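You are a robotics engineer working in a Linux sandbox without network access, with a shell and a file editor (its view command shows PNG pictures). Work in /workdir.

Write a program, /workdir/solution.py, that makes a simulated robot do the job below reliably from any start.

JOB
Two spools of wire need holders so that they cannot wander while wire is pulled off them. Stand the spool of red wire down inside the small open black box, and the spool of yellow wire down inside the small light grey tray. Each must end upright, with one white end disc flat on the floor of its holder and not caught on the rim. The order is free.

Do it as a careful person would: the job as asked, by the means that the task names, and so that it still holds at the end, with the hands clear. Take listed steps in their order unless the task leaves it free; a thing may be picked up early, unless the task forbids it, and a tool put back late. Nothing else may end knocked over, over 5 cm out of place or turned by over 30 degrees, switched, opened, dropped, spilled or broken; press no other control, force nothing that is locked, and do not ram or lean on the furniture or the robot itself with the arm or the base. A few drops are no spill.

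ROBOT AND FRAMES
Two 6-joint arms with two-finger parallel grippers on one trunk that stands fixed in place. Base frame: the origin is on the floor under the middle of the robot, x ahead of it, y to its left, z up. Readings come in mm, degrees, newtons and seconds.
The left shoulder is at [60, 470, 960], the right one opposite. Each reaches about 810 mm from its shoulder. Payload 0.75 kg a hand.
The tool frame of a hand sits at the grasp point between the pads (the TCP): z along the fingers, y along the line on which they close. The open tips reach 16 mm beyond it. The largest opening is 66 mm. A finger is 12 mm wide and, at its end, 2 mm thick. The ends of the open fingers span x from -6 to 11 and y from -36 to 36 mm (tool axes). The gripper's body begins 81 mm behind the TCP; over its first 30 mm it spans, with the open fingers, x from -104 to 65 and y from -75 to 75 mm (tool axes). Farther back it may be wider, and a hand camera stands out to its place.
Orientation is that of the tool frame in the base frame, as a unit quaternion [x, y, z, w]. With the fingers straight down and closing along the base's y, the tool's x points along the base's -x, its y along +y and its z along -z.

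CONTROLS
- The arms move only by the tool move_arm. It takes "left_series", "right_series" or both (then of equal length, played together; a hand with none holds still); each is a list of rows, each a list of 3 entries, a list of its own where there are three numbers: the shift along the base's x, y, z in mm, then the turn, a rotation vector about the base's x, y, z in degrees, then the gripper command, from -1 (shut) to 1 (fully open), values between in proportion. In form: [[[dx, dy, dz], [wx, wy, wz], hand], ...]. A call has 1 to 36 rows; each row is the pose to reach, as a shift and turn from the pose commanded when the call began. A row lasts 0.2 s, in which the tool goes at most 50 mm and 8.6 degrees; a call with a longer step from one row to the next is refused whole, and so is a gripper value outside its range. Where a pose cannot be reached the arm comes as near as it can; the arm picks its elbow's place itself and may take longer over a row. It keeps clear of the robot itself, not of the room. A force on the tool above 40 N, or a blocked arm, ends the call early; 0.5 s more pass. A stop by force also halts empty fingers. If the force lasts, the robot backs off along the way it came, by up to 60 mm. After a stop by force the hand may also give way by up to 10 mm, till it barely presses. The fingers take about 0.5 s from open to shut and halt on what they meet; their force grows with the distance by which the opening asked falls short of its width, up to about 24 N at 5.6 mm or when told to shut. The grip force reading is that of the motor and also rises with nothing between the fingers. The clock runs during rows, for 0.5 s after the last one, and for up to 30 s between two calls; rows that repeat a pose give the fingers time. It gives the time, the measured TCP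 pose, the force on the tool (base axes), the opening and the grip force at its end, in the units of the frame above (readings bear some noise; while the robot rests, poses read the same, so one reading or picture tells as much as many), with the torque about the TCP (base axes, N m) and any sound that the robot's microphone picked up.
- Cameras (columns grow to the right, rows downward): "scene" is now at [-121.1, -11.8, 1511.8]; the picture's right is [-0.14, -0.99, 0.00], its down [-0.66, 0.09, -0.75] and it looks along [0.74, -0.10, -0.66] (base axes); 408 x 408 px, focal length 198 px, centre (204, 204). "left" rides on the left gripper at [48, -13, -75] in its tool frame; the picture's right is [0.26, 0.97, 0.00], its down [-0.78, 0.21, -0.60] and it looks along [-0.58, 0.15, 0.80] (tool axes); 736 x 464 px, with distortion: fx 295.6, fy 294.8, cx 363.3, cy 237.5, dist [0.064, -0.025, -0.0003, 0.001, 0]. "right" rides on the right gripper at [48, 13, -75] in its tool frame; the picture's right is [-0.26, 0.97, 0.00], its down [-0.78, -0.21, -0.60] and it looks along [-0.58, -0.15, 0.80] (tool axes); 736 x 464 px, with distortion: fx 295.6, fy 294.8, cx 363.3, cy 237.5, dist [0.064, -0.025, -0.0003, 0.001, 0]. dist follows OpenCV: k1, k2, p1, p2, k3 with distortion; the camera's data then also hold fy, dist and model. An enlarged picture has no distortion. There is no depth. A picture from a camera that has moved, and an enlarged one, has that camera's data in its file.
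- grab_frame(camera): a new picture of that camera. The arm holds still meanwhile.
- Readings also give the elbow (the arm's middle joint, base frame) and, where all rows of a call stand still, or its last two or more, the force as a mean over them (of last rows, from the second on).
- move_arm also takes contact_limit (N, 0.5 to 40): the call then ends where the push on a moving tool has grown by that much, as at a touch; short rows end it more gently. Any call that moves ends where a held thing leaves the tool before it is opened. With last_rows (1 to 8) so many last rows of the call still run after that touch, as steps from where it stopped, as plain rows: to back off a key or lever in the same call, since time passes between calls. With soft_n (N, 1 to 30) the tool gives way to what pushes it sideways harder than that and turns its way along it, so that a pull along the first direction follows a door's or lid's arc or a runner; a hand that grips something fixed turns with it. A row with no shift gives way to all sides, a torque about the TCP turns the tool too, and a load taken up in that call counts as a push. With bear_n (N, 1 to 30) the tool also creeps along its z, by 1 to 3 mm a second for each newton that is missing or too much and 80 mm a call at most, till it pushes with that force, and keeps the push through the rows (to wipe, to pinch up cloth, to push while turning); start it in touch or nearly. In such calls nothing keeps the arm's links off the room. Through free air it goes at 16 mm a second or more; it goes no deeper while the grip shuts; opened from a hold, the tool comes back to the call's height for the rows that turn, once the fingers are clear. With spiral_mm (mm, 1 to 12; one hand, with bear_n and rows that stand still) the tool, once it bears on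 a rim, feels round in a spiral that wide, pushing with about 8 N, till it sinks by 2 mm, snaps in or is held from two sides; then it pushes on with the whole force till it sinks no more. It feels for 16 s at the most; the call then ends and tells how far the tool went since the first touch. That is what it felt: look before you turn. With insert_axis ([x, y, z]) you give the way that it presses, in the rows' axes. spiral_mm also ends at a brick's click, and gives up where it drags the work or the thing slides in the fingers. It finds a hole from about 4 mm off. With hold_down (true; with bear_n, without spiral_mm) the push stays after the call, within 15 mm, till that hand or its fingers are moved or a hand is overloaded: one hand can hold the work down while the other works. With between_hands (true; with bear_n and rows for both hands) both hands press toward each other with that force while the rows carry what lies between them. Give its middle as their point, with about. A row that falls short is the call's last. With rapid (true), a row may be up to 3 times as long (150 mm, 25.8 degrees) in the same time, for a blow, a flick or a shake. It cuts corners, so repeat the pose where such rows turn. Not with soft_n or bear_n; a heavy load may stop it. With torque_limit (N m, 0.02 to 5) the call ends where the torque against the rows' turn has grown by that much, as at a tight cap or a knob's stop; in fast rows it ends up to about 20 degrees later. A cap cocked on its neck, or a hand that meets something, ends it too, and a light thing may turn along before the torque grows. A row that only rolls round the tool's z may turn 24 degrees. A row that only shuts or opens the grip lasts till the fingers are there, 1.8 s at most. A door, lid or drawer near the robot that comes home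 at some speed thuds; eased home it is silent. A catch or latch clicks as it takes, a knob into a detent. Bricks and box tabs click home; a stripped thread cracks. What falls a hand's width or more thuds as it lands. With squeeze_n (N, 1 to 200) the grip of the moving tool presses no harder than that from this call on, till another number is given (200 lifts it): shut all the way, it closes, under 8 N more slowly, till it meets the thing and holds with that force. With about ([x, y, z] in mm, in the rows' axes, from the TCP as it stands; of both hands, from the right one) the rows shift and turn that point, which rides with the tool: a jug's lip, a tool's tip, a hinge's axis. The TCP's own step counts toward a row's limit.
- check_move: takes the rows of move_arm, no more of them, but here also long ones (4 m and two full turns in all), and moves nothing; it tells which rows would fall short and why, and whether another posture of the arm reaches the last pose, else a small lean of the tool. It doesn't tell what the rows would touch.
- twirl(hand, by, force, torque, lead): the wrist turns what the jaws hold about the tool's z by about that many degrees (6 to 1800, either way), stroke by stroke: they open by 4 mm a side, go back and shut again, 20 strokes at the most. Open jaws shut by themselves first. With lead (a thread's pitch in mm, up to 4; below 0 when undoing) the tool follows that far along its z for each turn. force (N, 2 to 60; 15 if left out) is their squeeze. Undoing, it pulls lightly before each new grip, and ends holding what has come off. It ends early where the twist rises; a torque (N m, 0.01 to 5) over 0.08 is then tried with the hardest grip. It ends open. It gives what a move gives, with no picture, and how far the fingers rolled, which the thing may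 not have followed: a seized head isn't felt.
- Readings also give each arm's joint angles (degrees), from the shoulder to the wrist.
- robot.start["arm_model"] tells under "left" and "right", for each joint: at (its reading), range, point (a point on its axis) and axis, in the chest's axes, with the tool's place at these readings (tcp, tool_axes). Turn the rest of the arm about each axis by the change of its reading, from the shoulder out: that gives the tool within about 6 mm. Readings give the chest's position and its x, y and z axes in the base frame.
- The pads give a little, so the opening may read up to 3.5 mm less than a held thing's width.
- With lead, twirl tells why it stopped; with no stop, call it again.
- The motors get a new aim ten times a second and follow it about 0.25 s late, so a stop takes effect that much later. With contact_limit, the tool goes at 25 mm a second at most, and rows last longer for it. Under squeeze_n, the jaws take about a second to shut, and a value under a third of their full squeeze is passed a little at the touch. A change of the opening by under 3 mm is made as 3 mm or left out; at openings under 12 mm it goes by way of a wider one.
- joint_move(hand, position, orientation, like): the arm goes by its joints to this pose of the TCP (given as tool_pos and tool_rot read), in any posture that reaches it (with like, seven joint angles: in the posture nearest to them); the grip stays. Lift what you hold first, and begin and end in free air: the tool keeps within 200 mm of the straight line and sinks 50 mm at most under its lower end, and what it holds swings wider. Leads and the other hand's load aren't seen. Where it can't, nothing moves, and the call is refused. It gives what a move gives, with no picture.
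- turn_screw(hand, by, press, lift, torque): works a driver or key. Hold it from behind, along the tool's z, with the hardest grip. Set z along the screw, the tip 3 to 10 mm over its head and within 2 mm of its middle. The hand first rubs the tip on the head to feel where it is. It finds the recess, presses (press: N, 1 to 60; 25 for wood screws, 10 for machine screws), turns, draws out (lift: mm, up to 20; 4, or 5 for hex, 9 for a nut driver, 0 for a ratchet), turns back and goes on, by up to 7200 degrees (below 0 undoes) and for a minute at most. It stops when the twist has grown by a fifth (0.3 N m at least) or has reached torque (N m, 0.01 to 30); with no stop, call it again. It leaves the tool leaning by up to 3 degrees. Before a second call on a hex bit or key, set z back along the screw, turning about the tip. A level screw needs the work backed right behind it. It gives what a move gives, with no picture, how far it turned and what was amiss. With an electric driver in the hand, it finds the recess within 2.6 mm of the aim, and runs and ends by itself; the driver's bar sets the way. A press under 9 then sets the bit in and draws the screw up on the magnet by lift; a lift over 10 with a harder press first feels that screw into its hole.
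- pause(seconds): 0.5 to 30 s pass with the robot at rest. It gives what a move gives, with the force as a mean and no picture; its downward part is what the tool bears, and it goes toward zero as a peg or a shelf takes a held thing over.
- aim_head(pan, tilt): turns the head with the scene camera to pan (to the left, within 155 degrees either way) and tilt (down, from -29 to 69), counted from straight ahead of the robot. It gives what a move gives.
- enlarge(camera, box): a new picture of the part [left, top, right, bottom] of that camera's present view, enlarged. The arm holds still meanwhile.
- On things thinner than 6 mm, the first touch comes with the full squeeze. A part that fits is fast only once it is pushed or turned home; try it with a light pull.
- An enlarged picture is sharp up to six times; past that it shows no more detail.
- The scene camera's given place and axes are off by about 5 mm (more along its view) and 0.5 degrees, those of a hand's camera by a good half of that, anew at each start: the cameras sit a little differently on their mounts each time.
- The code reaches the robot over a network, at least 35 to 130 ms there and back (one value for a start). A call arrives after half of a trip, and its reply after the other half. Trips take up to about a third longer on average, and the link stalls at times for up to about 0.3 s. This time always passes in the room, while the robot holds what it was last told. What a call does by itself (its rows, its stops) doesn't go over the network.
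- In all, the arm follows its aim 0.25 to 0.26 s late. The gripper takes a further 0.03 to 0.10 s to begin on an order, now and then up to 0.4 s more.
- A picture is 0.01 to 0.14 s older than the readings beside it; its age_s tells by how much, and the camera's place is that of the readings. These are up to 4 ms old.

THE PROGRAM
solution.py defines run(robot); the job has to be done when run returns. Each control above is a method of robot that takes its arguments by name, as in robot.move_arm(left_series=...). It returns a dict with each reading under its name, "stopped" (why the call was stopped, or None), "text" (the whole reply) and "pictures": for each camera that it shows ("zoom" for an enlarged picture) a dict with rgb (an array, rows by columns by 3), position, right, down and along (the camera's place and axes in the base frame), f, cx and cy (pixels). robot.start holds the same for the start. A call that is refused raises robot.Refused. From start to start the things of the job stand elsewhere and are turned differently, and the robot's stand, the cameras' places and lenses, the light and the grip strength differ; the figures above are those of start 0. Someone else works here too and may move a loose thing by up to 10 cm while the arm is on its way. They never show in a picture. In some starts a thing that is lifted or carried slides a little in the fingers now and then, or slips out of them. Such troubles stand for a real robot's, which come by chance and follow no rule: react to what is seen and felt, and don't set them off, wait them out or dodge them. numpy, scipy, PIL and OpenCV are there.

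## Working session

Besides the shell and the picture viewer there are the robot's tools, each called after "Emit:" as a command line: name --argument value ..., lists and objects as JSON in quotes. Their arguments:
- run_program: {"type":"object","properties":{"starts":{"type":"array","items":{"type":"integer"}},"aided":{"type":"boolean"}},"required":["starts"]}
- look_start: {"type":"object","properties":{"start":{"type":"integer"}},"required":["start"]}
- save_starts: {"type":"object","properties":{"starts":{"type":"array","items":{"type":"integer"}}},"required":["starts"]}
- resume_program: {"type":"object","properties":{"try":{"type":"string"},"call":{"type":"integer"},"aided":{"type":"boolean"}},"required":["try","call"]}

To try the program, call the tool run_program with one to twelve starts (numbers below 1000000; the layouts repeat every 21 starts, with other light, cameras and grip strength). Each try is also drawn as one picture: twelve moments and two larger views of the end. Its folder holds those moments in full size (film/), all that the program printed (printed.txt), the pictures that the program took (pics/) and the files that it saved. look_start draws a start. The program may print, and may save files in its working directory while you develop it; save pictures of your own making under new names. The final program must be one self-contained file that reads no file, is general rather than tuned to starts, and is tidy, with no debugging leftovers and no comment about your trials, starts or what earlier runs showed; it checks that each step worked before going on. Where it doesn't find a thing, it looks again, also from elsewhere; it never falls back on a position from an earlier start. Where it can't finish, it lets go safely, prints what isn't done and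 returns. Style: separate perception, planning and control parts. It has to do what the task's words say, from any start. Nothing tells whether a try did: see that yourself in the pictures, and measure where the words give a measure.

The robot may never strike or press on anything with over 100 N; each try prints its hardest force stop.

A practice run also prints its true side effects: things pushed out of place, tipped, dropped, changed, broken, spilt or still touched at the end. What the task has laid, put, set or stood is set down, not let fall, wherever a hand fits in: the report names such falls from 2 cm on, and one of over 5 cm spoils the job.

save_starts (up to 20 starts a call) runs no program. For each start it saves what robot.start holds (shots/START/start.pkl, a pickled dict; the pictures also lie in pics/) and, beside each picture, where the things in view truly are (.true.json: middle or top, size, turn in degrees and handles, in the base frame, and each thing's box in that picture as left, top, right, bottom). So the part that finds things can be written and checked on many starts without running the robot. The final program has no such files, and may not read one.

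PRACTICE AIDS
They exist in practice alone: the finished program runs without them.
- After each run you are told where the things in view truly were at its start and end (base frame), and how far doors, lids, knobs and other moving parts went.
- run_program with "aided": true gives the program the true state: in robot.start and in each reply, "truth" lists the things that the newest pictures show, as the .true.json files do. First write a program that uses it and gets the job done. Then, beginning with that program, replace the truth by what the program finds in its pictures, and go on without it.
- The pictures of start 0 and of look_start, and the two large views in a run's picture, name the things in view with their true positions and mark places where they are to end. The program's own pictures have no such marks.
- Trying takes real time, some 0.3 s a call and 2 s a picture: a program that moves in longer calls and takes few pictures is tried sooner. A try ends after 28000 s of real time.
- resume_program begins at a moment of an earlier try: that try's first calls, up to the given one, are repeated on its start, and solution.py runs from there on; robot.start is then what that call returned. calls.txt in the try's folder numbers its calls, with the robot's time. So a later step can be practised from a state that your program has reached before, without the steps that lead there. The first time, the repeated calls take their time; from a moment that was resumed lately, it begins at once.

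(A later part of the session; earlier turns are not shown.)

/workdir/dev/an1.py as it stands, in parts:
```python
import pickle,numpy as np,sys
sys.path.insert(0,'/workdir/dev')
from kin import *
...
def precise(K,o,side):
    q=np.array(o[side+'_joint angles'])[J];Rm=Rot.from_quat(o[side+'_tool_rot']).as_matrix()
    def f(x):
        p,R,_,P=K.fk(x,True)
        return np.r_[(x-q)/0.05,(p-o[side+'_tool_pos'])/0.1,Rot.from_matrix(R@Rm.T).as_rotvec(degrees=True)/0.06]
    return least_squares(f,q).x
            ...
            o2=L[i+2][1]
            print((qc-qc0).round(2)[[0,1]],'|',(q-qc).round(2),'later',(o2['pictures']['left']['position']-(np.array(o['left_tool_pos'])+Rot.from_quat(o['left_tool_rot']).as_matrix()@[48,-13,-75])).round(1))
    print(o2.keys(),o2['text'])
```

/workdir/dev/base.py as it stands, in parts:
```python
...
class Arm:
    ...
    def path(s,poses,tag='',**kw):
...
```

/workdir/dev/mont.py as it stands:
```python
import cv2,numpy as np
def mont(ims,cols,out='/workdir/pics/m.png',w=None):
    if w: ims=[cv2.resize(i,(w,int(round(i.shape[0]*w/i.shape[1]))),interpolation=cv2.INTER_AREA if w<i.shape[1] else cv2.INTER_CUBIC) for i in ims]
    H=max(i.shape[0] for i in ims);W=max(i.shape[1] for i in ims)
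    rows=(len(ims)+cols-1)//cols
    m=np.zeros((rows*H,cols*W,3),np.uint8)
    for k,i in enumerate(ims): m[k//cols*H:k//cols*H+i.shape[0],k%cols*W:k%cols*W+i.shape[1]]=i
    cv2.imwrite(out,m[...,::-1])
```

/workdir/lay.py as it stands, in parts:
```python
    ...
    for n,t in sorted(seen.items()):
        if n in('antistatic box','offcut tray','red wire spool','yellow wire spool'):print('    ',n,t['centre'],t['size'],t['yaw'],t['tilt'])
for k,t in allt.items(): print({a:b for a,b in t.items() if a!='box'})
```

View /workdir/pics/m.png

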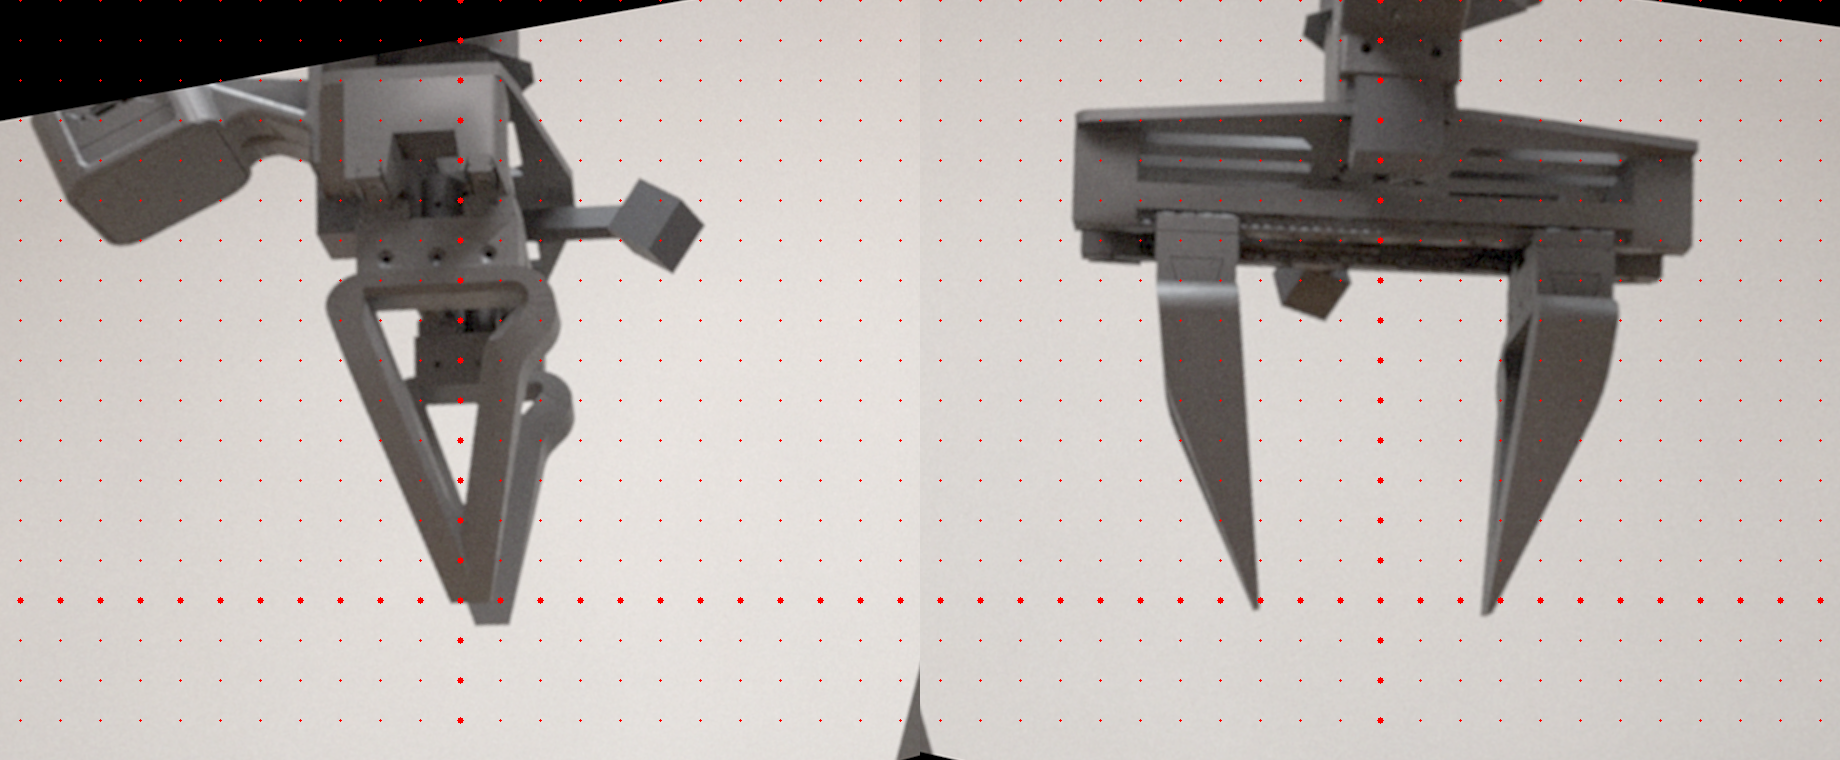

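```bash
cd /workdir; cat > dev/part0.py <<'E'
"""Stand the red wire spool in the black box and the yellow one in the grey tray.

The head camera finds the things; the hand camera then measures the spool and its
holder against models of their shapes and steers the hand in small steps.
Lengths are in mm and angles in degrees, in the robot's base frame unless noted.
"""
from dataclasses import dataclass

import cv2
import numpy as np
from scipy.spatial.transform import Rotation

UP = np.array([0.0, 0.0, 1.0])
BENCH_Z = 760.0
WORK_AREA = ((150.0, 720.0), (-420.0, 420.0))


# =============================================================================
# Geometry
# =============================================================================

def turn(vector):
    """Rotation matrix of a rotation vector."""
    return Rotation.from_rotvec(vector, degrees=True).as_matrix()


def turn_vector(matrix):
    """Rotation vector of a rotation matrix."""
    return Rotation.from_matrix(matrix).as_rotvec(degrees=True)


def turn_onto(a, b):
    """Smallest rotation that takes the unit vector a onto the unit vector b."""
    axis = np.cross(a, b)
    sine = np.linalg.norm(axis)
    return turn(axis / max(sine, 1e-12) * np.degrees(np.arctan2(sine, a @ b)))


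def heading(vector):
    return float(np.degrees(np.arctan2(vector[1], vector[0])))


def wrap(angle, period=360.0):
    return (angle + period / 2) % period - period / 2


def ring(count, radius=1.0, z=0.0):
    """Points on a level circle about the origin."""
    angles = np.linspace(0, 2 * np.pi, count, endpoint=False)
    return np.stack([radius * np.cos(angles), radius * np.sin(angles), np.full(count, z)], axis=1)


def grid(*axes):
    return np.stack(np.meshgrid(*axes, indexing="ij"), axis=-1).reshape(-1, len(axes))


def ramp(value, zero, one):
    return np.clip((value - zero) / (one - zero), 0.0, 1.0)


@dataclass
class Pose:
    rot: np.ndarray
    pos: np.ndarray

    @staticmethod
    def level(pos, yaw=0.0):
        return Pose(turn(UP * yaw), np.array(pos, float))

    def __matmul__(self, other):
        return Pose(self.rot @ other.rot, self.apply(other.pos))

    def apply(self, points):
        return np.asarray(points) @ self.rot.T + self.pos

    def local(self, points):
        return (np.asarray(points) - self.pos) @ self.rot

    def inverse(self):
        return Pose(self.rot.T, -self.pos @ self.rot)

    def shifted(self, shift):
        return Pose(self.rot, self.pos + shift)

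    def stepped(self, step):
        """This pose after a shift (step[:3]) and a turn about its own origin (step[3:])."""
        return Pose(turn(step[3:]) @ self.rot, self.pos + step[:3])

    def step_to(self, other):
        return np.r_[other.pos - self.pos, turn_vector(other.rot @ self.rot.T)]

    @property
    def axis(self):
        return self.rot[:, 2]

    @property
    def yaw(self):
        return heading(self.rot[:, 0])

    @property
    def tilt(self):
        return float(np.degrees(np.arccos(np.clip(self.axis[2], -1, 1))))
E
cat > dev/part1.py <<'E'
from part0 import *
#---

# =============================================================================
# Perception
# =============================================================================

RED = np.array([1.0, 0.0, 0.0])
BLUE = np.array([0.0, 0.0, 1.0])
GREY = np.ones(3) / 3
WARMTH = RED - BLUE


class View:
    """A picture freed of distortion, with its camera and soft maps of what the pixels show."""

    def __init__(self, picture):
        rgb = np.asarray(picture["rgb"], np.float32)
        self.f = picture["f"]
        self.centre = np.array([picture["cx"], picture["cy"]]) - 0.5
        self.clear = np.ones(rgb.shape[:2], np.float32)
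        if "dist" in picture:
            ideal = np.array([[self.f, 0, self.centre[0]], [0, self.f, self.centre[1]], [0, 0, 1]])
            lens = ideal.copy()
            lens[1, 1] = picture.get("fy", self.f)
            dist = np.asarray(picture["dist"], float)
            rgb = cv2.undistort(rgb, lens, dist, None, ideal)
            self.clear = np.float32(cv2.undistort(self.clear, lens, dist, None, ideal) > 0.99)
        axes = np.array([picture["right"], picture["down"], picture["along"]]).T
        self.camera = Pose(Rotation.from_matrix(axes).as_matrix(), np.array(picture["position"], float))
        self.rgb = cv2.GaussianBlur(rgb, (0, 0), 0.6)
        self._classify()

    def _classify(self):
        """Colour classes, all measured against the wooden bench top in the same picture."""
        r, g, b = np.moveaxis(self.rgb, -1, 0)
        warmth = (r - b) / (r + b + 40)
        hue = (g - b) / np.maximum(r - b, 1)
        wooden = (warmth > 0.08) & (hue > 0.25) & (hue < 0.7) & (r > 70)
        if wooden.sum() < 200:
            wooden = self.clear > 0
        wood_warmth = max(float(np.median(warmth[wooden])), 0.08)
        self.level = float(np.median(r[wooden]))
        self.warm = ramp(warmth, 0.3 * wood_warmth, 0.65 * wood_warmth)
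        self.dark = ramp(r, 0.62 * self.level, 0.45 * self.level)
        self.pale = (1 - self.warm) * (1 - self.dark)
        self.blue = b / self.level
        self.wire = {
            "red": ramp(warmth, 0.12, 0.22) * ramp(hue, 0.25, 0.12),
            "yellow": ramp(warmth, 0.12, 0.22) * ramp(hue, 0.62, 0.75) * ramp(hue, 1.4, 1.2),
        }

    def project(self, points):
        local = self.camera.local(points)
        return self.f * local[..., :2] / np.maximum(local[..., 2:], 1.0) + self.centre

    def ground(self, pixels, z):
        """Points at height z that the pixels look at."""
        rays = np.c_[(np.atleast_2d(pixels) - self.centre) / self.f, np.ones(len(pixels))] @ self.camera.rot.T
        return self.camera.pos + rays * ((z - self.camera.pos[2]) / np.minimum(rays[:, 2:], -1e-3))

    def scale(self, point):
        """Pixels per mm at a point."""
        return self.f / max(self.camera.local(point)[2], 1.0)

    @staticmethod
    def sample(image, pixels):
        """Values at a two-dimensional array of pixel places; zero outside the picture."""
        return cv2.remap(np.float32(image), np.float32(pixels), None, cv2.INTER_LINEAR)

    def mean(self, image, points, unseen=0.5):
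        """Mean of an image over each row of points, leaving out hidden ones."""
        pixels = self.project(points)
        seen = self.sample(self.clear, pixels)
        slack = 0.03 * points.shape[1]
        return ((self.sample(image, pixels) * seen).sum(1) + slack * unseen) / (seen.sum(1) + slack)

    def hide(self, points):
        """Mark the convex hull of the points as something that blocks the view."""
        hull = cv2.convexHull(np.int32(np.round(self.project(points))))
        cv2.fillConvexPoly(self.clear, hull, 0.0)


@dataclass
class Edges:
    """Points on a model's visible edges. `rise` weighs R, G and B into a value that grows outward."""
    points: np.ndarray
    along: np.ndarray
    outward: np.ndarray
    rise: np.ndarray
    weight: np.ndarray

    @staticmethod
    def make(points, along, outward, rise, weight=1.0, keep=slice(None)):
        vectors = (np.broadcast_to(part, points.shape)[keep] for part in (points, along, outward, rise))
        return Edges(*vectors, np.full(len(points), weight)[keep])

    @staticmethod
    def join(groups):
        return Edges(*(np.concatenate(parts) for parts in zip(*(vars(group).values() for group in groups))))


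class Spool:
    """Two white discs with wire between them. The origin is the middle of the upper face."""
    RADIUS, HEIGHT, DISC, HOLE, CORE = 27.9, 38.0, 2.0, 8.7, 23.0
    height = HEIGHT

    def __init__(self, colour):
        self.colour = colour
        self.name = f"{colour} spool"

    def _in_sight(self, points, eye):
        """Which points below the upper disc are hidden neither by it nor by the wire."""
        heights = np.linspace(-self.HEIGHT + self.DISC, 0.0, 10)[:, None]
        share = np.clip((heights - points[:, 2]) / np.maximum(eye[2] - points[:, 2], 1e-6), 0, 1)
        radii = np.linalg.norm(points[:, :2] + share[..., None] * (eye - points)[:, :2], axis=-1)
        return (radii[-1] > self.RADIUS + 1.2) & (radii.min(0) > self.CORE - 0.05)

    def edges(self, eye, lower=True):
        out = ring(72)
        along = np.cross(UP, out)
        side = np.where(out @ eye > self.RADIUS, self.DISC, 0.0)[:, None] * UP
        groups = [Edges.make(out * self.RADIUS - side, along, out, -BLUE),
                  Edges.make(out * self.HOLE, along, out, BLUE, keep=slice(None, None, 2))]
        if lower:
            drop = (self.HEIGHT - self.DISC) * UP
            rim, foot = out * self.RADIUS - side - drop, out * self.CORE - drop
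            groups += [Edges.make(rim, along, out, -BLUE, keep=self._in_sight(rim, eye)),
                       Edges.make(foot, along, out, BLUE, 0.5, self._in_sight(foot, eye))]
        return Edges.join(groups)

    def wire_points(self, eye):
        points = np.concatenate([ring(24, self.CORE, z) for z in np.linspace(-32.0, -6.0, 7)])
        return points[self._in_sight(points, eye)]

    def likeness(self, view, pose, shifts):
        """How much the picture looks like a spool at each shift of the pose, from 0 to 1."""
        def mean(image, points):
            return view.mean(image, pose.apply(points) + shifts[:, None])
        eye = pose.local(view.camera.pos)
        disc = np.concatenate([ring(12, 13.0), ring(20, 19.0), ring(28, 24.5)])
        around = ring(36, self.RADIUS + 4.0)
        around = around[around @ eye < 0.3 * (self.RADIUS + 4.0) * np.linalg.norm(eye[:2])]
        white = np.maximum(mean(view.blue, disc), 0.05)
        hole = ramp(mean(view.blue, ring(8, 4.0)) / white, 0.95, 0.6)
        border = ramp(mean(view.blue, around) / white, 1.0, 0.5)
        return mean(view.pale, disc) ** 2 * (0.2 + 0.45 * hole + 0.35 * border)

    def wire_share(self, view, pose):
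        """Share of the visible wire that has this spool's colour; None if too little shows."""
        points = self.wire_points(pose.local(view.camera.pos))
        if len(points) < 6:
            return None
        return float(view.mean(view.wire[self.colour], pose.apply(points)[None])[0])

    def hulls(self, margin):
        disc = ring(32, self.RADIUS + margin)
        return [np.concatenate([disc + margin * UP / 2, disc - (self.DISC + margin / 2) * UP]),
                np.concatenate([disc - (self.HEIGHT - self.DISC) * UP, disc - self.HEIGHT * UP]),
                np.concatenate([ring(32, self.CORE + margin, z) for z in (0.0, -self.HEIGHT)])]


class Holder:
    """An open oblong box. The origin is the middle of the rim, x its long direction."""
    WALL = FLOOR = 2.0
    NORMALS = np.array([[1.0, 0, 0], [0, 1.0, 0], [-1.0, 0, 0], [0, -1.0, 0]])

    def __init__(self, name, length, width, height, black):
        self.name, self.height, self.black = name, height, black
        self.half = np.array([length / 2, width / 2, 0.0])
        self.play = self.half[:2] - self.WALL - Spool.RADIUS
        self.depth = height - self.FLOOR

    def _line(self, normal, inset, z, spacing=2.5):
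        along = np.cross(UP, normal)
        reach = np.abs(along) @ self.half - max(inset, 0.0) - 2.0
        places = np.linspace(-reach, reach, int(2 * reach / spacing) + 1)[:, None]
        return normal * (np.abs(normal) @ self.half - inset) + places * along + z * UP

    def _faces(self, normal, eye):
        return normal @ eye > np.abs(normal) @ self.half

    def edges(self, eye, lower=True):
        outline = RED if self.black else WARMTH
        groups = []
        for normal in self.NORMALS:
            along = np.cross(UP, normal)
            beyond = normal @ eye - np.abs(normal) @ self.half
            facing = self._faces(normal, eye)
            groups.append(Edges.make(self._line(normal, 0.0, -self.height * facing), along, normal, outline))
            if beyond > 0.12 * eye[2]:
                groups.append(Edges.make(self._line(normal, 0.0, 0.0), along, normal, -GREY, 0.5))
            if beyond < -0.12 * eye[2]:
                groups.append(Edges.make(self._line(normal, self.WALL, 0.0), along, normal, GREY, 0.5))
            if facing != self._faces(along, eye):
                corner = (normal + along) * self.half - np.arange(2.0, self.height - 1, 3.0)[:, None] * UP
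                groups.append(Edges.make(corner, UP, normal + along, outline))
        return Edges.join(groups)

    def likeness(self, view, pose, shifts):
        """How much the picture looks like this holder at each shift of the pose, from 0 to 1."""
        def mean(image, points):
            return view.mean(image, pose.apply(points) + shifts[:, None])
        eye = pose.local(view.camera.pos)
        own = view.dark if self.black else view.pale
        other = 1 - view.dark if self.black else view.warm
        sides = []
        for normal in self.NORMALS:
            z = -self.height * self._faces(normal, eye)
            inside = np.concatenate([self._line(normal, inset, z, 9.0) for inset in (2.5, 6.0, 16.0)])
            outside = np.concatenate([self._line(normal, inset, z, 9.0) for inset in (-2.5, -6.0)])
            sides.append(mean(own, inside) * mean(other, outside))
        return np.mean(sides, axis=0)


@dataclass
class Fit:
    """A model's pose in a picture, the share of its visible edges that were found, and how sure it is."""
    pose: Pose
    support: float
    count: int
    spread: np.ndarray

    def good(self, support=0.6, count=25):
        return self.support >= support and self.count >= count


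def match_edges(view, edges, pose, reach):
    """Look across each model edge for the picture's edge, up to `reach` pixels away."""
    pixels = view.project(pose.apply(edges.points))
    along = view.project(pose.apply(edges.points + 0.1 * edges.along)) - pixels
    along /= np.maximum(np.linalg.norm(along, axis=1, keepdims=True), 1e-9)
    normals = along[:, ::-1] * [1, -1]
    outward = view.project(pose.apply(edges.points + 0.1 * edges.outward)) - pixels
    normals *= np.where((normals * outward).sum(1) < 0, -1.0, 1.0)[:, None]

    offsets = np.arange(-reach - 1.5, reach + 1.51, 0.5)
    places = pixels[:, None] + offsets[:, None] * normals[:, None]
    colours = sum(view.sample(view.rgb, places + side * along[:, None]) for side in (-1.5, 0, 1.5)) / 3
    profile = np.einsum("nkc,nc->nk", colours, edges.rise) / view.level
    clear = view.sample(view.clear, places) > 0.99
    slope = profile[:, 4:] - profile[:, :-4]
    usable = clear[:, 4:] & clear[:, :-4]
    before, here, after = slope[:, :-2], slope[:, 1:-1], slope[:, 2:]
    peaks = (here >= before) & (here > after) & usable[:, :-2] & usable[:, 2:]
    merit = np.where(peaks, here, 0) * np.exp(-0.5 * (offsets[3:-3] / reach) ** 2)
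    pick = np.arange(len(pixels)), merit.argmax(1)
    bend = np.minimum(before[pick] - 2 * here[pick] + after[pick], -1e-9)
    offset = offsets[3:-3][pick[1]] + 0.25 * np.clip((before[pick] - after[pick]) / bend, -1, 1)
    strength = ramp(here[pick] * peaks[pick], 0.015, 0.08)
    visible = usable[:, usable.shape[1] // 2]
    return pixels + offset[:, None] * normals, normals, strength * visible, visible


def fit_model(view, model, pose, freedom, reach, lower=True, prior=None):
    """Move a model till its edges lie on the picture's.

    `freedom` tells how far the shift and the turn may be expected to differ from `prior`,
    `reach` how many mm from the model's edges the search begins.
    """
    prior = prior or pose
    stiffness = 1 / np.asarray(freedom, float) ** 2
    first = float(np.clip(reach * view.scale(pose.pos), 2.5, 16.0))
    for pixels in np.geomspace(first, 2.0, 6):
        edges = model.edges(pose.local(view.camera.pos), lower)
        found, normals, strength, visible = match_edges(view, edges, pose, np.ceil(pixels))

        def misses(trial):
            return ((view.project(trial.apply(edges.points)) - found) * normals).sum(1)

        for limit in np.array([1.5, 1.0, 0.7]) * pixels:
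            miss = misses(pose)
            slopes = np.stack([(misses(pose.stepped(step)) - miss) / 0.01 for step in 0.01 * np.eye(6)], axis=1)
            weight = edges.weight * strength * np.maximum(1 - (miss / limit) ** 2, 0) ** 2
            normal_matrix = slopes.T @ (weight[:, None] * slopes) + np.diag(stiffness)
            pull = slopes.T @ (weight * miss) + stiffness * prior.step_to(pose)
            pose = pose.stepped(-np.linalg.solve(normal_matrix, pull))
    main = visible & (edges.weight == 1.0)
    hits = main & (strength > 0.3) & (np.abs(misses(pose)) < 1.2)
    spread = np.sqrt(np.diag(np.linalg.inv(normal_matrix)))
    return Fit(pose, hits.sum() / max(main.sum(), 1), int(hits.sum()), spread)


def search(view, model, poses, shifts):
    """The best of all shifts of all poses, with its likeness."""
    scores = np.array([model.likeness(view, pose, shifts) for pose in poses])
    which, where = np.unravel_index(scores.argmax(), scores.shape)
    return poses[which].shifted(shifts[where]), float(scores.max())


def spots(view, image, z, size, count):
    """Places in the work area, at height z, where an image is highest over a patch of that size."""
    cell = 4.0
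    xs, ys = (np.arange(low, high, cell) for low, high in WORK_AREA)
    points = grid(xs, ys, [z]).reshape(len(xs), len(ys), 3)
    values = cv2.GaussianBlur(view.sample(image * view.clear, view.project(points)), (0, 0), size / cell / 3)
    places = []
    while len(places) < count and values.max() > 0.12:
        places.append(points[np.unravel_index(values.argmax(), values.shape)])
        values[np.linalg.norm(points - places[-1], axis=-1) < size] = 0
    return places


def hide_fingers(view, tool, gap):
    """Blank out the two wedge-shaped fingers in their own camera's picture."""
    for side in (-1, 1):
        tip = grid([-4.0, 13.0], side * (gap / 2 + np.array([-2.5, 5.0])), [18.0])
        root = grid([-28.0, 24.0], side * (gap / 2 + np.array([-2.5, 24.0])), [-35.0])
        knuckle = grid([-34.0, 29.0], side * (gap / 2 + np.array([-2.5, 24.0])), [-60.0])
        view.hide(tool.apply(np.concatenate([tip, root])))
        view.hide(tool.apply(np.concatenate([root, knuckle])))
E
cat > dev/viz.py <<'E'
import sys,pickle
sys.path.insert(0,'/workdir/dev')
from part1 import *
from mont import mont
np.set_printoptions(suppress=True,linewidth=200,precision=1)
MODELS={'red wire spool':Spool('red'),'yellow wire spool':Spool('yellow'),'antistatic box':Holder('box',90,65,30,True),'offcut tray':Holder('tray',90,70,20,False)}
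def draw(view,items,k=2,crop=None,gamma=0.8):
    im=(255*(np.clip(view.rgb,0,255)/255)**gamma)
    im[view.clear<.5]=im[view.clear<.5]*0.7+[0,0,60]
    im=cv2.resize(im.astype(np.uint8),None,fx=k,fy=k,interpolation=cv2.INTER_CUBIC)
    for model,pose,col in items:
        e=model.edges(pose.local(view.camera.pos))
        for u in view.project(pose.apply(e.points)):
            if np.abs(u).max()<5000: cv2.circle(im,tuple(int(x) for x in np.round(((u+.5)*k-.5)*16)),14,col,-1,cv2.LINE_AA,4)
    if crop: im=im[int(crop[1]*k):int(crop[3]*k),int(crop[0]*k):int(crop[2]*k)]
    return np.ascontiguousarray(im)
def truepose(t,model): return Pose.level(np.array(t['centre'])+[0,0,model.height/2],t['yaw'])
def toolpose(o,side): return Pose(Rotation.from_quat(o[side+'_tool_rot']).as_matrix(),np.array(o[side+'_tool_pos']))
E
cat > dev/t1.py <<'E'
from viz import *
import time
ims=[]
for s in (0,1,5,6,7,8):
    L=pickle.load(open(f'/workdir/runs/005_start{s}/log.pkl','rb'))
    T={}
    for i,(tag,o) in enumerate(L):
        for t in o.get('truth',[]):
            if 'centre' in t:T[t['name']]=t
        if tag.startswith('hand'):
            name=tag[5:];side=list(o['pictures'])[0];m=MODELS[name]
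            t0=time.time()
            v=View(o['pictures'][side]);tool=toolpose(L[i-1][1],side);hide_fingers(v,tool,66)
            tp=truepose(T[name],m)
            r=np.arange(-30,31,3.)
            p,sc=search(v,m,[tp],grid(r,r,[-12,0,12]))
            f=fit_model(v,m,p,[20,20,20,5,5,5 if isinstance(m,Holder) else 0.01],5)
            print(s,side,name[:6],'z',tool.pos[2],'like %.2f sup %.2f n %d'%(sc,f.support,f.count),'d',tp.step_to(f.pose),'sd',f.spread,'t %.2f'%(time.time()-t0))
            if s in(0,6,8) and tool.pos[2]<875: ims.append(draw(v,[(m,f.pose,(0,255,0))],crop=(200,0,520,240),k=1.5))
mont(ims,4)
E
cd dev; python3 t1.py
```

```text
0 left red wi z 902.5 like 0.97 sup 0.97 n 127 d [ 5.6 13.7  1.4  5.7 -2.5  0. ] sd [0.1 0.1 0.4 0.4 0.3 0. ] t 0.05
0 left red wi z 858.9 like 0.97 sup 0.99 n 130 d [ 3.   8.9  1.3  5.5 -2.3  0. ] sd [0.1 0.1 0.3 0.3 0.3 0. ] t 0.05
0 left antist z 896.8 like 0.77 sup 0.90 n 86 d [ 1.3 10.1 -1.6  7.6 -1.3 -4.5] sd [0.2 0.2 0.3 0.5 0.6 0.3] t 0.05
0 left antist z 852.3 like 0.75 sup 0.66 n 66 d [-5.8  3.   2.  12.3 -1.3 -2.2] sd [0.3 0.2 0.3 0.4 0.4 0.3] t 0.05
0 right yellow z 900.1 like 0.93 sup 1.00 n 76 d [-2.2  2.6  0.5  1.   0.7 -0. ] sd [0.3 0.2 0.6 0.7 0.7 0. ] t 0.04
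0 right yellow z 856.1 like 0.95 sup 0.94 n 144 d [-3.5  2.9 -0.5  1.1  0.1 -0. ] sd [0.2 0.2 0.2 0.2 0.2 0. ] t 0.04
0 right offcut z 882.7 like 0.90 sup 1.00 n 136 d [-4.7  7.5 -1.9  2.4  1.6  1.9] sd [0.2 0.1 0.2 0.7 0.5 0.1] t 0.05
0 right offcut z 854.8 like 0.89 sup 1.00 n 135 d [-3.7  6.  -2.   2.4  1.6  1.8] sd [0.1 0.1 0.2 0.5 0.4 0.1] t 0.05
1 left red wi z 901.3 like 0.97 sup 0.98 n 128 d [ 1.5  7.3  1.   2.4 -1.3  0. ] sd [0.1 0.1 0.4 0.4 0.3 0. ] t 0.05
1 left red wi z 857.8 like 0.97 sup 1.00 n 130 d [-0.   5.2  1.4  2.2 -1.2  0. ] sd [0.1 0.1 0.2 0.3 0.3 0. ] t 0.04
1 left antist z 901.0 like 0.88 sup 0.83 n 114 d [-1.5  6.6  0.2  4.4 -1.7  0.7] sd [0.1 0.2 0.3 0.6 0.5 0.2] t 0.05
1 left antist z 854.3 like 0.85 sup 0.86 n 102 d [-2.4  4.5  0.9  3.  -0.7  0.2] sd [0.1 0.2 0.3 0.6 0.4 0.2] t 0.05
1 right yellow z 907.6 like 0.96 sup 0.97 n 126 d [ 1.4 -1.4  1.1 -0.3  0.   0. ] sd [0.1 0.1 0.4 0.4 0.4 0. ] t 0.05
1 right yellow z 860.2 like 0.97 sup 0.98 n 129 d [ 1.6 -1.3  0.7 -0.3  0.2  0. ] sd [0.1 0.1 0.3 0.3 0.3 0. ] t 0.05
1 right offcut z 902.5 like 0.85 sup 1.00 n 114 d [ 1.2 -1.3  0.1  0.6  0.1  0.6] sd [0.3 0.2 0.4 0.8 0.8 0.3] t 0.04
1 right offcut z 857.2 like 0.85 sup 1.00 n 112 d [ 1.4 -1.7 -0.1  0.5  0.1  0.6] sd [0.2 0.1 0.2 0.4 0.6 0.2] t 0.05
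5 left red wi z 905.1 like 0.97 sup 0.98 n 131 d [ 1.   2.  -4.   0.5  1.7 -0. ] sd [0.1 0.1 0.5 0.4 0.3 0. ] t 0.04
5 left red wi z 858.8 like 0.97 sup 0.98 n 131 d [ 2.7  2.7 -3.6  0.5  1.5 -0. ] sd [0.1 0.1 0.3 0.3 0.3 0. ] t 0.04
5 left antist z 900.3 like 0.74 sup 0.95 n 96 d [ 2.7  2.5 -3.3  0.9  3.5 -5.6] sd [0.1 0.1 0.3 0.8 0.4 0.1] t 0.05
5 left antist z 855.8 like 0.78 sup 0.99 n 122 d [ 4.1  2.3 -3.6  1.1  1.9 -5.5] sd [0.1 0.1 0.2 0.5 0.2 0.1] t 0.06
5 right yellow z 901.8 like 0.88 sup 0.96 n 126 d [ 4.1  6.5 -0.6  0.8 -1.2 -0. ] sd [0.1 0.1 0.4 0.4 0.4 0. ] t 0.04
5 right yellow z 856.8 like 0.89 sup 0.95 n 125 d [ 3.2  5.7 -1.2  0.8 -1.3 -0. ] sd [0.1 0.1 0.3 0.3 0.3 0. ] t 0.04
5 right offcut z 900.5 like 0.70 sup 1.00 n 136 d [ 6.   4.1 -1.4  0.9 -0.4  0.6] sd [0.2 0.1 0.3 0.7 0.6 0.1] t 0.05
5 right offcut z 854.1 like 0.69 sup 1.00 n 136 d [ 4.8  4.3 -1.3  0.6 -1.1  0.6] sd [0.1 0.1 0.2 0.5 0.4 0.1] t 0.06
6 left red wi z 900.2 like 0.97 sup 0.95 n 123 d [-2.5 -4.3 -0.6 -1.3 -0.1 -0. ] sd [0.1 0.1 0.4 0.4 0.4 0. ] t 0.05
6 left red wi z 856.4 like 0.97 sup 0.99 n 137 d [-17.5   6.4  -0.7  -1.4   0.1  -0. ] sd [0.1 0.1 0.3 0.3 0.3 0. ] t 0.04
6 left antist z 892.9 like 0.92 sup 0.92 n 127 d [-0.8 -3.1 -3.7 -2.   0.4  3.1] sd [0.2 0.2 0.3 0.7 0.5 0.2] t 0.05
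6 left antist z 855.8 like 0.92 sup 0.94 n 121 d [-1.1 -2.5 -2.3 -2.2  0.5  3.3] sd [0.2 0.1 0.2 0.5 0.4 0.1] t 0.05
6 right yellow z 900.6 like 0.96 sup 0.98 n 127 d [-1.5  6.1 -3.2  0.9 -0.5 -0. ] sd [0.1 0.1 0.4 0.3 0.4 0. ] t 0.04
6 right yellow z 854.9 like 0.97 sup 0.98 n 127 d [-1.5  4.8 -3.6  0.9 -0.5 -0. ] sd [0.1 0.1 0.3 0.3 0.3 0. ] t 0.04
6 right offcut z 892.2 like 0.83 sup 1.00 n 132 d [ 1.1  4.8 -3.1  0.8 -0.5  3. ] sd [0.2 0.1 0.3 0.6 0.6 0.1] t 0.04
6 right offcut z 857.1 like 0.82 sup 0.99 n 116 d [ 0.4  4.3 -3.2  0.6 -1.   3. ] sd [0.3 0.1 0.2 0.5 0.8 0.1] t 0.04
7 left red wi z 901.4 like 0.97 sup 0.98 n 127 d [-1.   1.  -1.8  0.4 -0.4  0. ] sd [0.1 0.1 0.4 0.4 0.3 0. ] t 0.04
7 left red wi z 856.9 like 0.97 sup 0.99 n 135 d [ 4.2 -4.1 -1.4  0.4 -0.5 -0. ] sd [0.1 0.1 0.2 0.3 0.2 0. ] t 0.04
7 left antist z 901.2 like 0.86 sup 0.98 n 135 d [-0.8  1.5 -4.7  0.9 -1.4 -4.4] sd [0.1 0.2 0.4 0.5 0.6 0.1] t 0.04
7 left antist z 856.8 like 0.83 sup 0.99 n 117 d [-0.9  2.3 -3.6  0.2 -1.4 -4.7] sd [0.1 0.2 0.3 0.6 0.6 0.1] t 0.05
7 right yellow z 901.9 like 0.93 sup 0.96 n 126 d [ 6.1 -0.7 -4.6 -1.6 -2.4 -0. ] sd [0.1 0.1 0.5 0.4 0.4 0. ] t 0.04
7 right yellow z 857.3 like 0.95 sup 0.96 n 128 d [ 3.4  1.3 -5.  -1.7 -2.4 -0. ] sd [0.1 0.1 0.3 0.3 0.3 0. ] t 0.04
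7 right offcut z 900.1 like 0.71 sup 0.97 n 123 d [ 6.9 -1.9 -7.  -5.1 -1.5  6. ] sd [0.2 0.2 0.3 0.7 0.8 0.2] t 0.04
7 right offcut z 856.1 like 0.66 sup 0.95 n 119 d [ 4.7  0.9 -6.7 -4.9 -1.3  6.4] sd [0.1 0.1 0.2 0.4 0.6 0.1] t 0.04
8 left red wi z 899.4 like 0.97 sup 0.98 n 128 d [ 2.8  9.2  3.6  2.4 -1.1  0. ] sd [0.1 0.1 0.4 0.4 0.3 0. ] t 0.04
8 left red wi z 854.3 like 0.97 sup 0.97 n 128 d [ 1.6  7.7  3.4  2.2 -1.1  0. ] sd [0.1 0.1 0.2 0.3 0.3 0. ] t 0.04
8 left antist z 897.4 like 0.92 sup 0.91 n 101 d [-0.5  9.   3.   0.2  0.3 -3.1] sd [0.2 0.1 0.3 0.9 0.5 0.1] t 0.05
8 left antist z 853.5 like 0.80 sup 0.95 n 98 d [-1.1  6.8  3.   2.9  0.2 -3.5] sd [0.2 0.1 0.2 0.8 0.3 0.1] t 0.04
8 right yellow z 902.3 like 0.87 sup 0.97 n 126 d [ 4.4 -4.1 -0.8 -2.3 -4.1  0. ] sd [0.1 0.1 0.4 0.4 0.4 0. ] t 0.04
8 right yellow z 857.0 like 0.93 sup 0.97 n 127 d [ 0.8 -1.6 -2.  -2.4 -3.8 -0. ] sd [0.1 0.1 0.3 0.3 0.3 0. ] t 0.04
8 right offcut z 899.5 like 0.75 sup 1.00 n 86 d [ 4.2 -4.1 -5.9 -0.9 -2.8  5.7] sd [0.4 0.4 0.3 1.  0.9 0.4] t 0.05
8 right offcut z 854.1 like 0.71 sup 0.88 n 83 d [ 0.1 -1.3 -5.9 -0.5 -2.3  6.9] sd [0.4 0.5 0.2 0.9 0.8 0.5] t 0.05
```

View /workdir/pics/m.png

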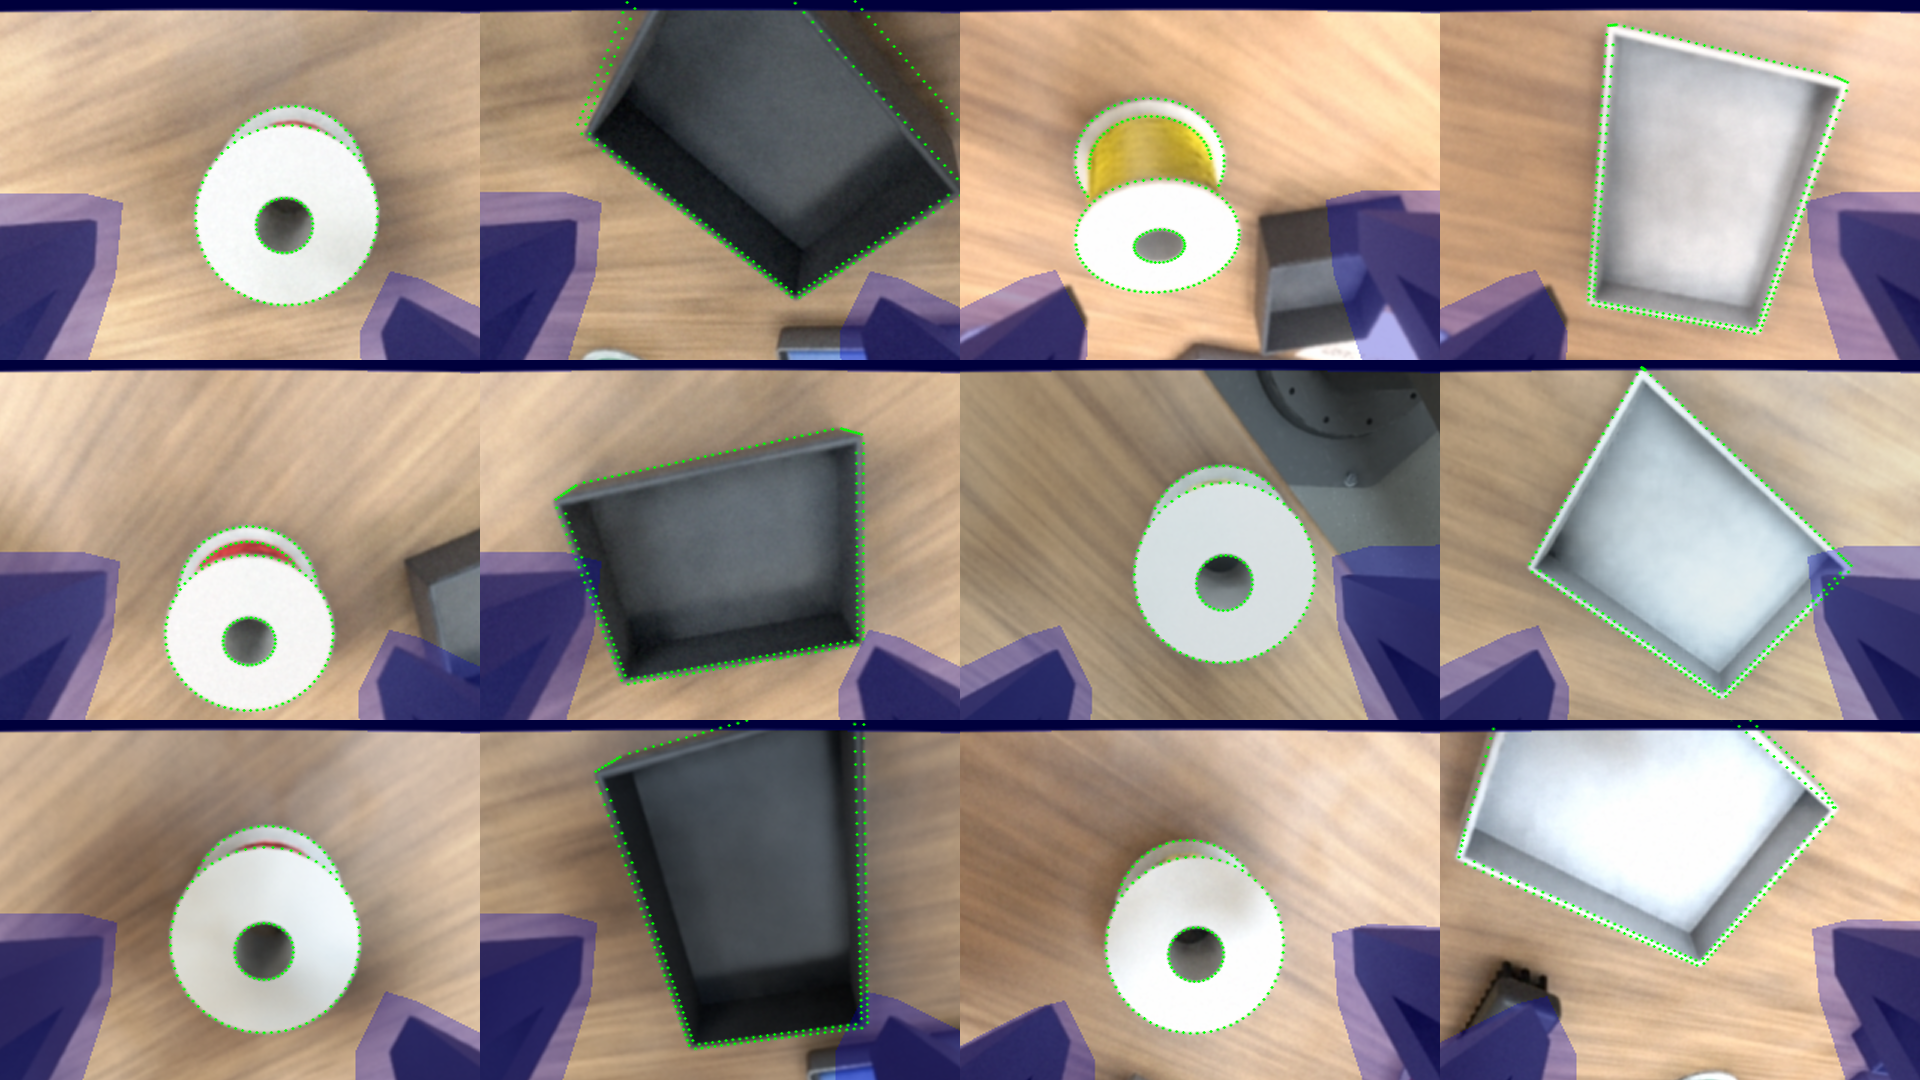

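```bash
cd /workdir/dev; sed -i 's/outline = RED if self.black else WARMTH/outline = RED - 0.7 * BLUE if self.black else WARMTH/' part1.py
cat > t2.py <<'E'
from viz import *
ims=[]
for run in ('004_start3','004_start2'):
    L=pickle.load(open(f'/workdir/runs/{run}/log.pkl','rb'))
    T={t['name']:t for t in L[0][1]['truth'] if 'centre' in t}
    m=MODELS['antistatic box'];tp=truepose(T['antistatic box'],m);p=None
    for i,(tag,o) in enumerate(L):
        if tag in('p','tri','deg') and o['pictures']:
            v=View(o['pictures']['left']);tool=toolpose(L[i-1][1],'left');hide_fingers(v,tool,66)
            r=np.arange(-30,31,3.)
            if p is None:p,sc=search(v,m,[tp.stepped(np.r_[0,0,0,0,0,y]) for y in(-5,0,5)],grid(r,r,[-12,0,12]))
            f=fit_model(v,m,p,[20,20,20,5,5,5],3);p=f.pose
            true_tool=tp@f.pose.inverse()@tool
            if i%4==0 or i%4==3 or 1:print(tag,'sup %.2f'%f.support,'read',tool.pos,'true-read',tool.step_to(true_tool), 'tipErr',(f.pose.pos-tp.pos))
    ims.append(draw(v,[(m,f.pose,(0,255,0))],crop=(250,20,510,230),k=3.5,gamma=.5))
mont(ims,2)
E
python3 t2.py | awk 'NR%2==1'
```

```text
p sup 1.00 read [467.6 153.1 901.2] true-read [ 2.1 -5.  -4.1  2.1 -4.1 -3.2] tipErr [-9.8  1.   4. ]
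tri sup 0.98 read [470.2 151.5 861.3] true-read [ 2.4 -4.9 -3.9  2.1 -4.  -3.5] tipErr [-7.3  2.3  3.9]
tri sup 0.97 read [469.7 148.6 856.4] true-read [ 2.3 -5.  -4.3  2.1 -3.9 -3.5] tipErr [-7.   2.7  4. ]
tri sup 1.00 read [470.1 143.  855.4] true-read [ 2.2 -5.  -4.1  2.1 -3.9 -3.5] tipErr [-7.2  2.7  3.7]
tri sup 1.00 read [470.9 139.8 854.6] true-read [ 2.  -5.  -4.3  2.  -3.9 -3.5] tipErr [-7.1  2.8  3.8]
tri sup 1.00 read [470.5 143.1 852.3] true-read [ 2.1 -4.9 -3.9  2.  -3.9 -3.5] tipErr [-6.9  2.8  3.5]
tri sup 0.98 read [471.  147.9 851.5] true-read [ 2.2 -5.  -4.   2.1 -3.9 -3.6] tipErr [-6.7  2.8  3.8]
tri sup 1.00 read [468.4 156.9 847.7] true-read [ 2.7 -4.9 -3.9  2.1 -4.  -3.7] tipErr [-6.4  3.   3.9]
tri sup 1.00 read [468.7 162.7 847.2] true-read [ 2.8 -5.  -3.7  2.3 -3.8 -3.7] tipErr [-5.9  2.9  3.9]
tri sup 1.00 read [469.9 168.2 849.1] true-read [ 3.  -5.1 -3.9  2.5 -3.7 -3.6] tipErr [-5.7  2.6  4.4]
tri sup 0.99 read [468.1 171.  850.6] true-read [ 3.3 -5.2 -3.7  2.6 -3.6 -3.6] tipErr [-5.9  2.7  4.3]
tri sup 1.00 read [469.6 167.  853.3] true-read [ 3.1 -5.1 -3.8  2.5 -3.7 -3.5] tipErr [-6.2  2.5  4.4]
tri sup 1.00 read [469.6 161.  854.1] true-read [ 2.6 -5.  -3.9  2.3 -3.9 -3.6] tipErr [-6.3  2.6  4.1]
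tri sup 1.00 read [469.4 154.7 856.5] true-read [ 2.5 -4.9 -4.1  2.2 -4.  -3.6] tipErr [-6.9  2.5  4.1]
tri sup 1.00 read [470.3 147.7 856.2] true-read [ 2.5 -5.1 -4.2  2.1 -3.9 -3.5] tipErr [-7.2  2.7  4. ]
deg sup 1.00 read [470.  154.7 855.5] true-read [ 2.3 -4.8 -4.1  2.2 -4.  -3.6] tipErr [-6.7  2.4  4.1]
deg sup 1.00 read [470.7 155.7 852.8] true-read [ 2.5 -5.1 -4.1  2.2 -4.  -3.6] tipErr [-6.6  2.8  4.2]
deg sup 0.97 read [471.9 155.  855.7] true-read [ 2.3 -4.9 -4.1  2.2 -4.  -3.6] tipErr [-6.7  2.4  4.2]
p sup 1.00 read [462.6  87.  865.6] true-read [-3.7  3.2  2.6  0.3 -1.  -1.8] tipErr [ 2.5 -3.5 -2.6]
tri sup 1.00 read [463.5  83.9 859.5] true-read [-3.6  3.2  2.7  0.2 -1.  -1.8] tipErr [ 2.3 -3.4 -2.8]
tri sup 1.00 read [460.7  78.7 855.9] true-read [-3.4  3.6  2.7  0.1 -1.  -1.8] tipErr [ 2.1 -3.6 -2.8]
tri sup 1.00 read [460.   73.9 853.2] true-read [-3.4  3.6  2.8  0.  -0.9 -1.8] tipErr [ 2.1 -3.4 -2.9]
tri sup 1.00 read [459.3  75.8 851. ] true-read [-3.2  3.3  2.8  0.1 -1.  -1.8] tipErr [ 1.9 -3.2 -3. ]
tri sup 0.98 read [459.8  82.2 848.5] true-read [-3.6  2.9  2.9  0.3 -1.1 -1.8] tipErr [ 2.4 -3.1 -3. ]
tri sup 1.00 read [459.4  87.9 844.8] true-read [-3.5  2.9  2.9  0.5 -1.  -1.8] tipErr [ 2.6 -3.2 -3. ]
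tri sup 1.00 read [460.5  94.5 845.1] true-read [-3.7  2.1  2.8  0.7 -1.  -1.8] tipErr [ 2.9 -2.6 -2.9]
tri sup 1.00 read [461.6 100.2 845.5] true-read [-3.7  2.1  2.9  1.  -1.  -1.7] tipErr [ 3.1 -2.9 -2.7]
tri sup 1.00 read [463.4 105.  848.4] true-read [-4.1  1.5  3.   1.3 -1.1 -1.7] tipErr [ 3.5 -2.7 -2.6]
tri sup 1.00 read [463.3 105.1 848.9] true-read [-4.   1.6  2.9  1.2 -1.1 -1.7] tipErr [ 3.4 -2.7 -2.6]
tri sup 1.00 read [461.3  98.6 850. ] true-read [-3.7  2.3  2.8  0.9 -1.  -1.7] tipErr [ 3.  -3.1 -2.7]
tri sup 1.00 read [461.7  92.2 853.9] true-read [-3.7  2.7  2.9  0.6 -1.  -1.8] tipErr [ 2.8 -3.1 -2.9]
tri sup 1.00 read [461.2  85.1 855.4] true-read [-3.6  3.1  2.6  0.3 -1.  -1.8] tipErr [ 2.4 -3.3 -2.7]
deg sup 1.00 read [461.1  91.2 848.1] true-read [-3.7  2.5  2.8  0.6 -1.  -1.8] tipErr [ 2.9 -3.  -2.9]
deg sup 1.00 read [461.5  90.7 851.4] true-read [-3.7  2.7  2.6  0.5 -1.  -1.8] tipErr [ 2.8 -3.1 -2.7]
deg sup 1.00 read [460.6  89.4 846.2] true-read [-3.8  2.6  2.8  0.6 -1.  -1.8] tipErr [ 2.9 -3.  -2.9]
```

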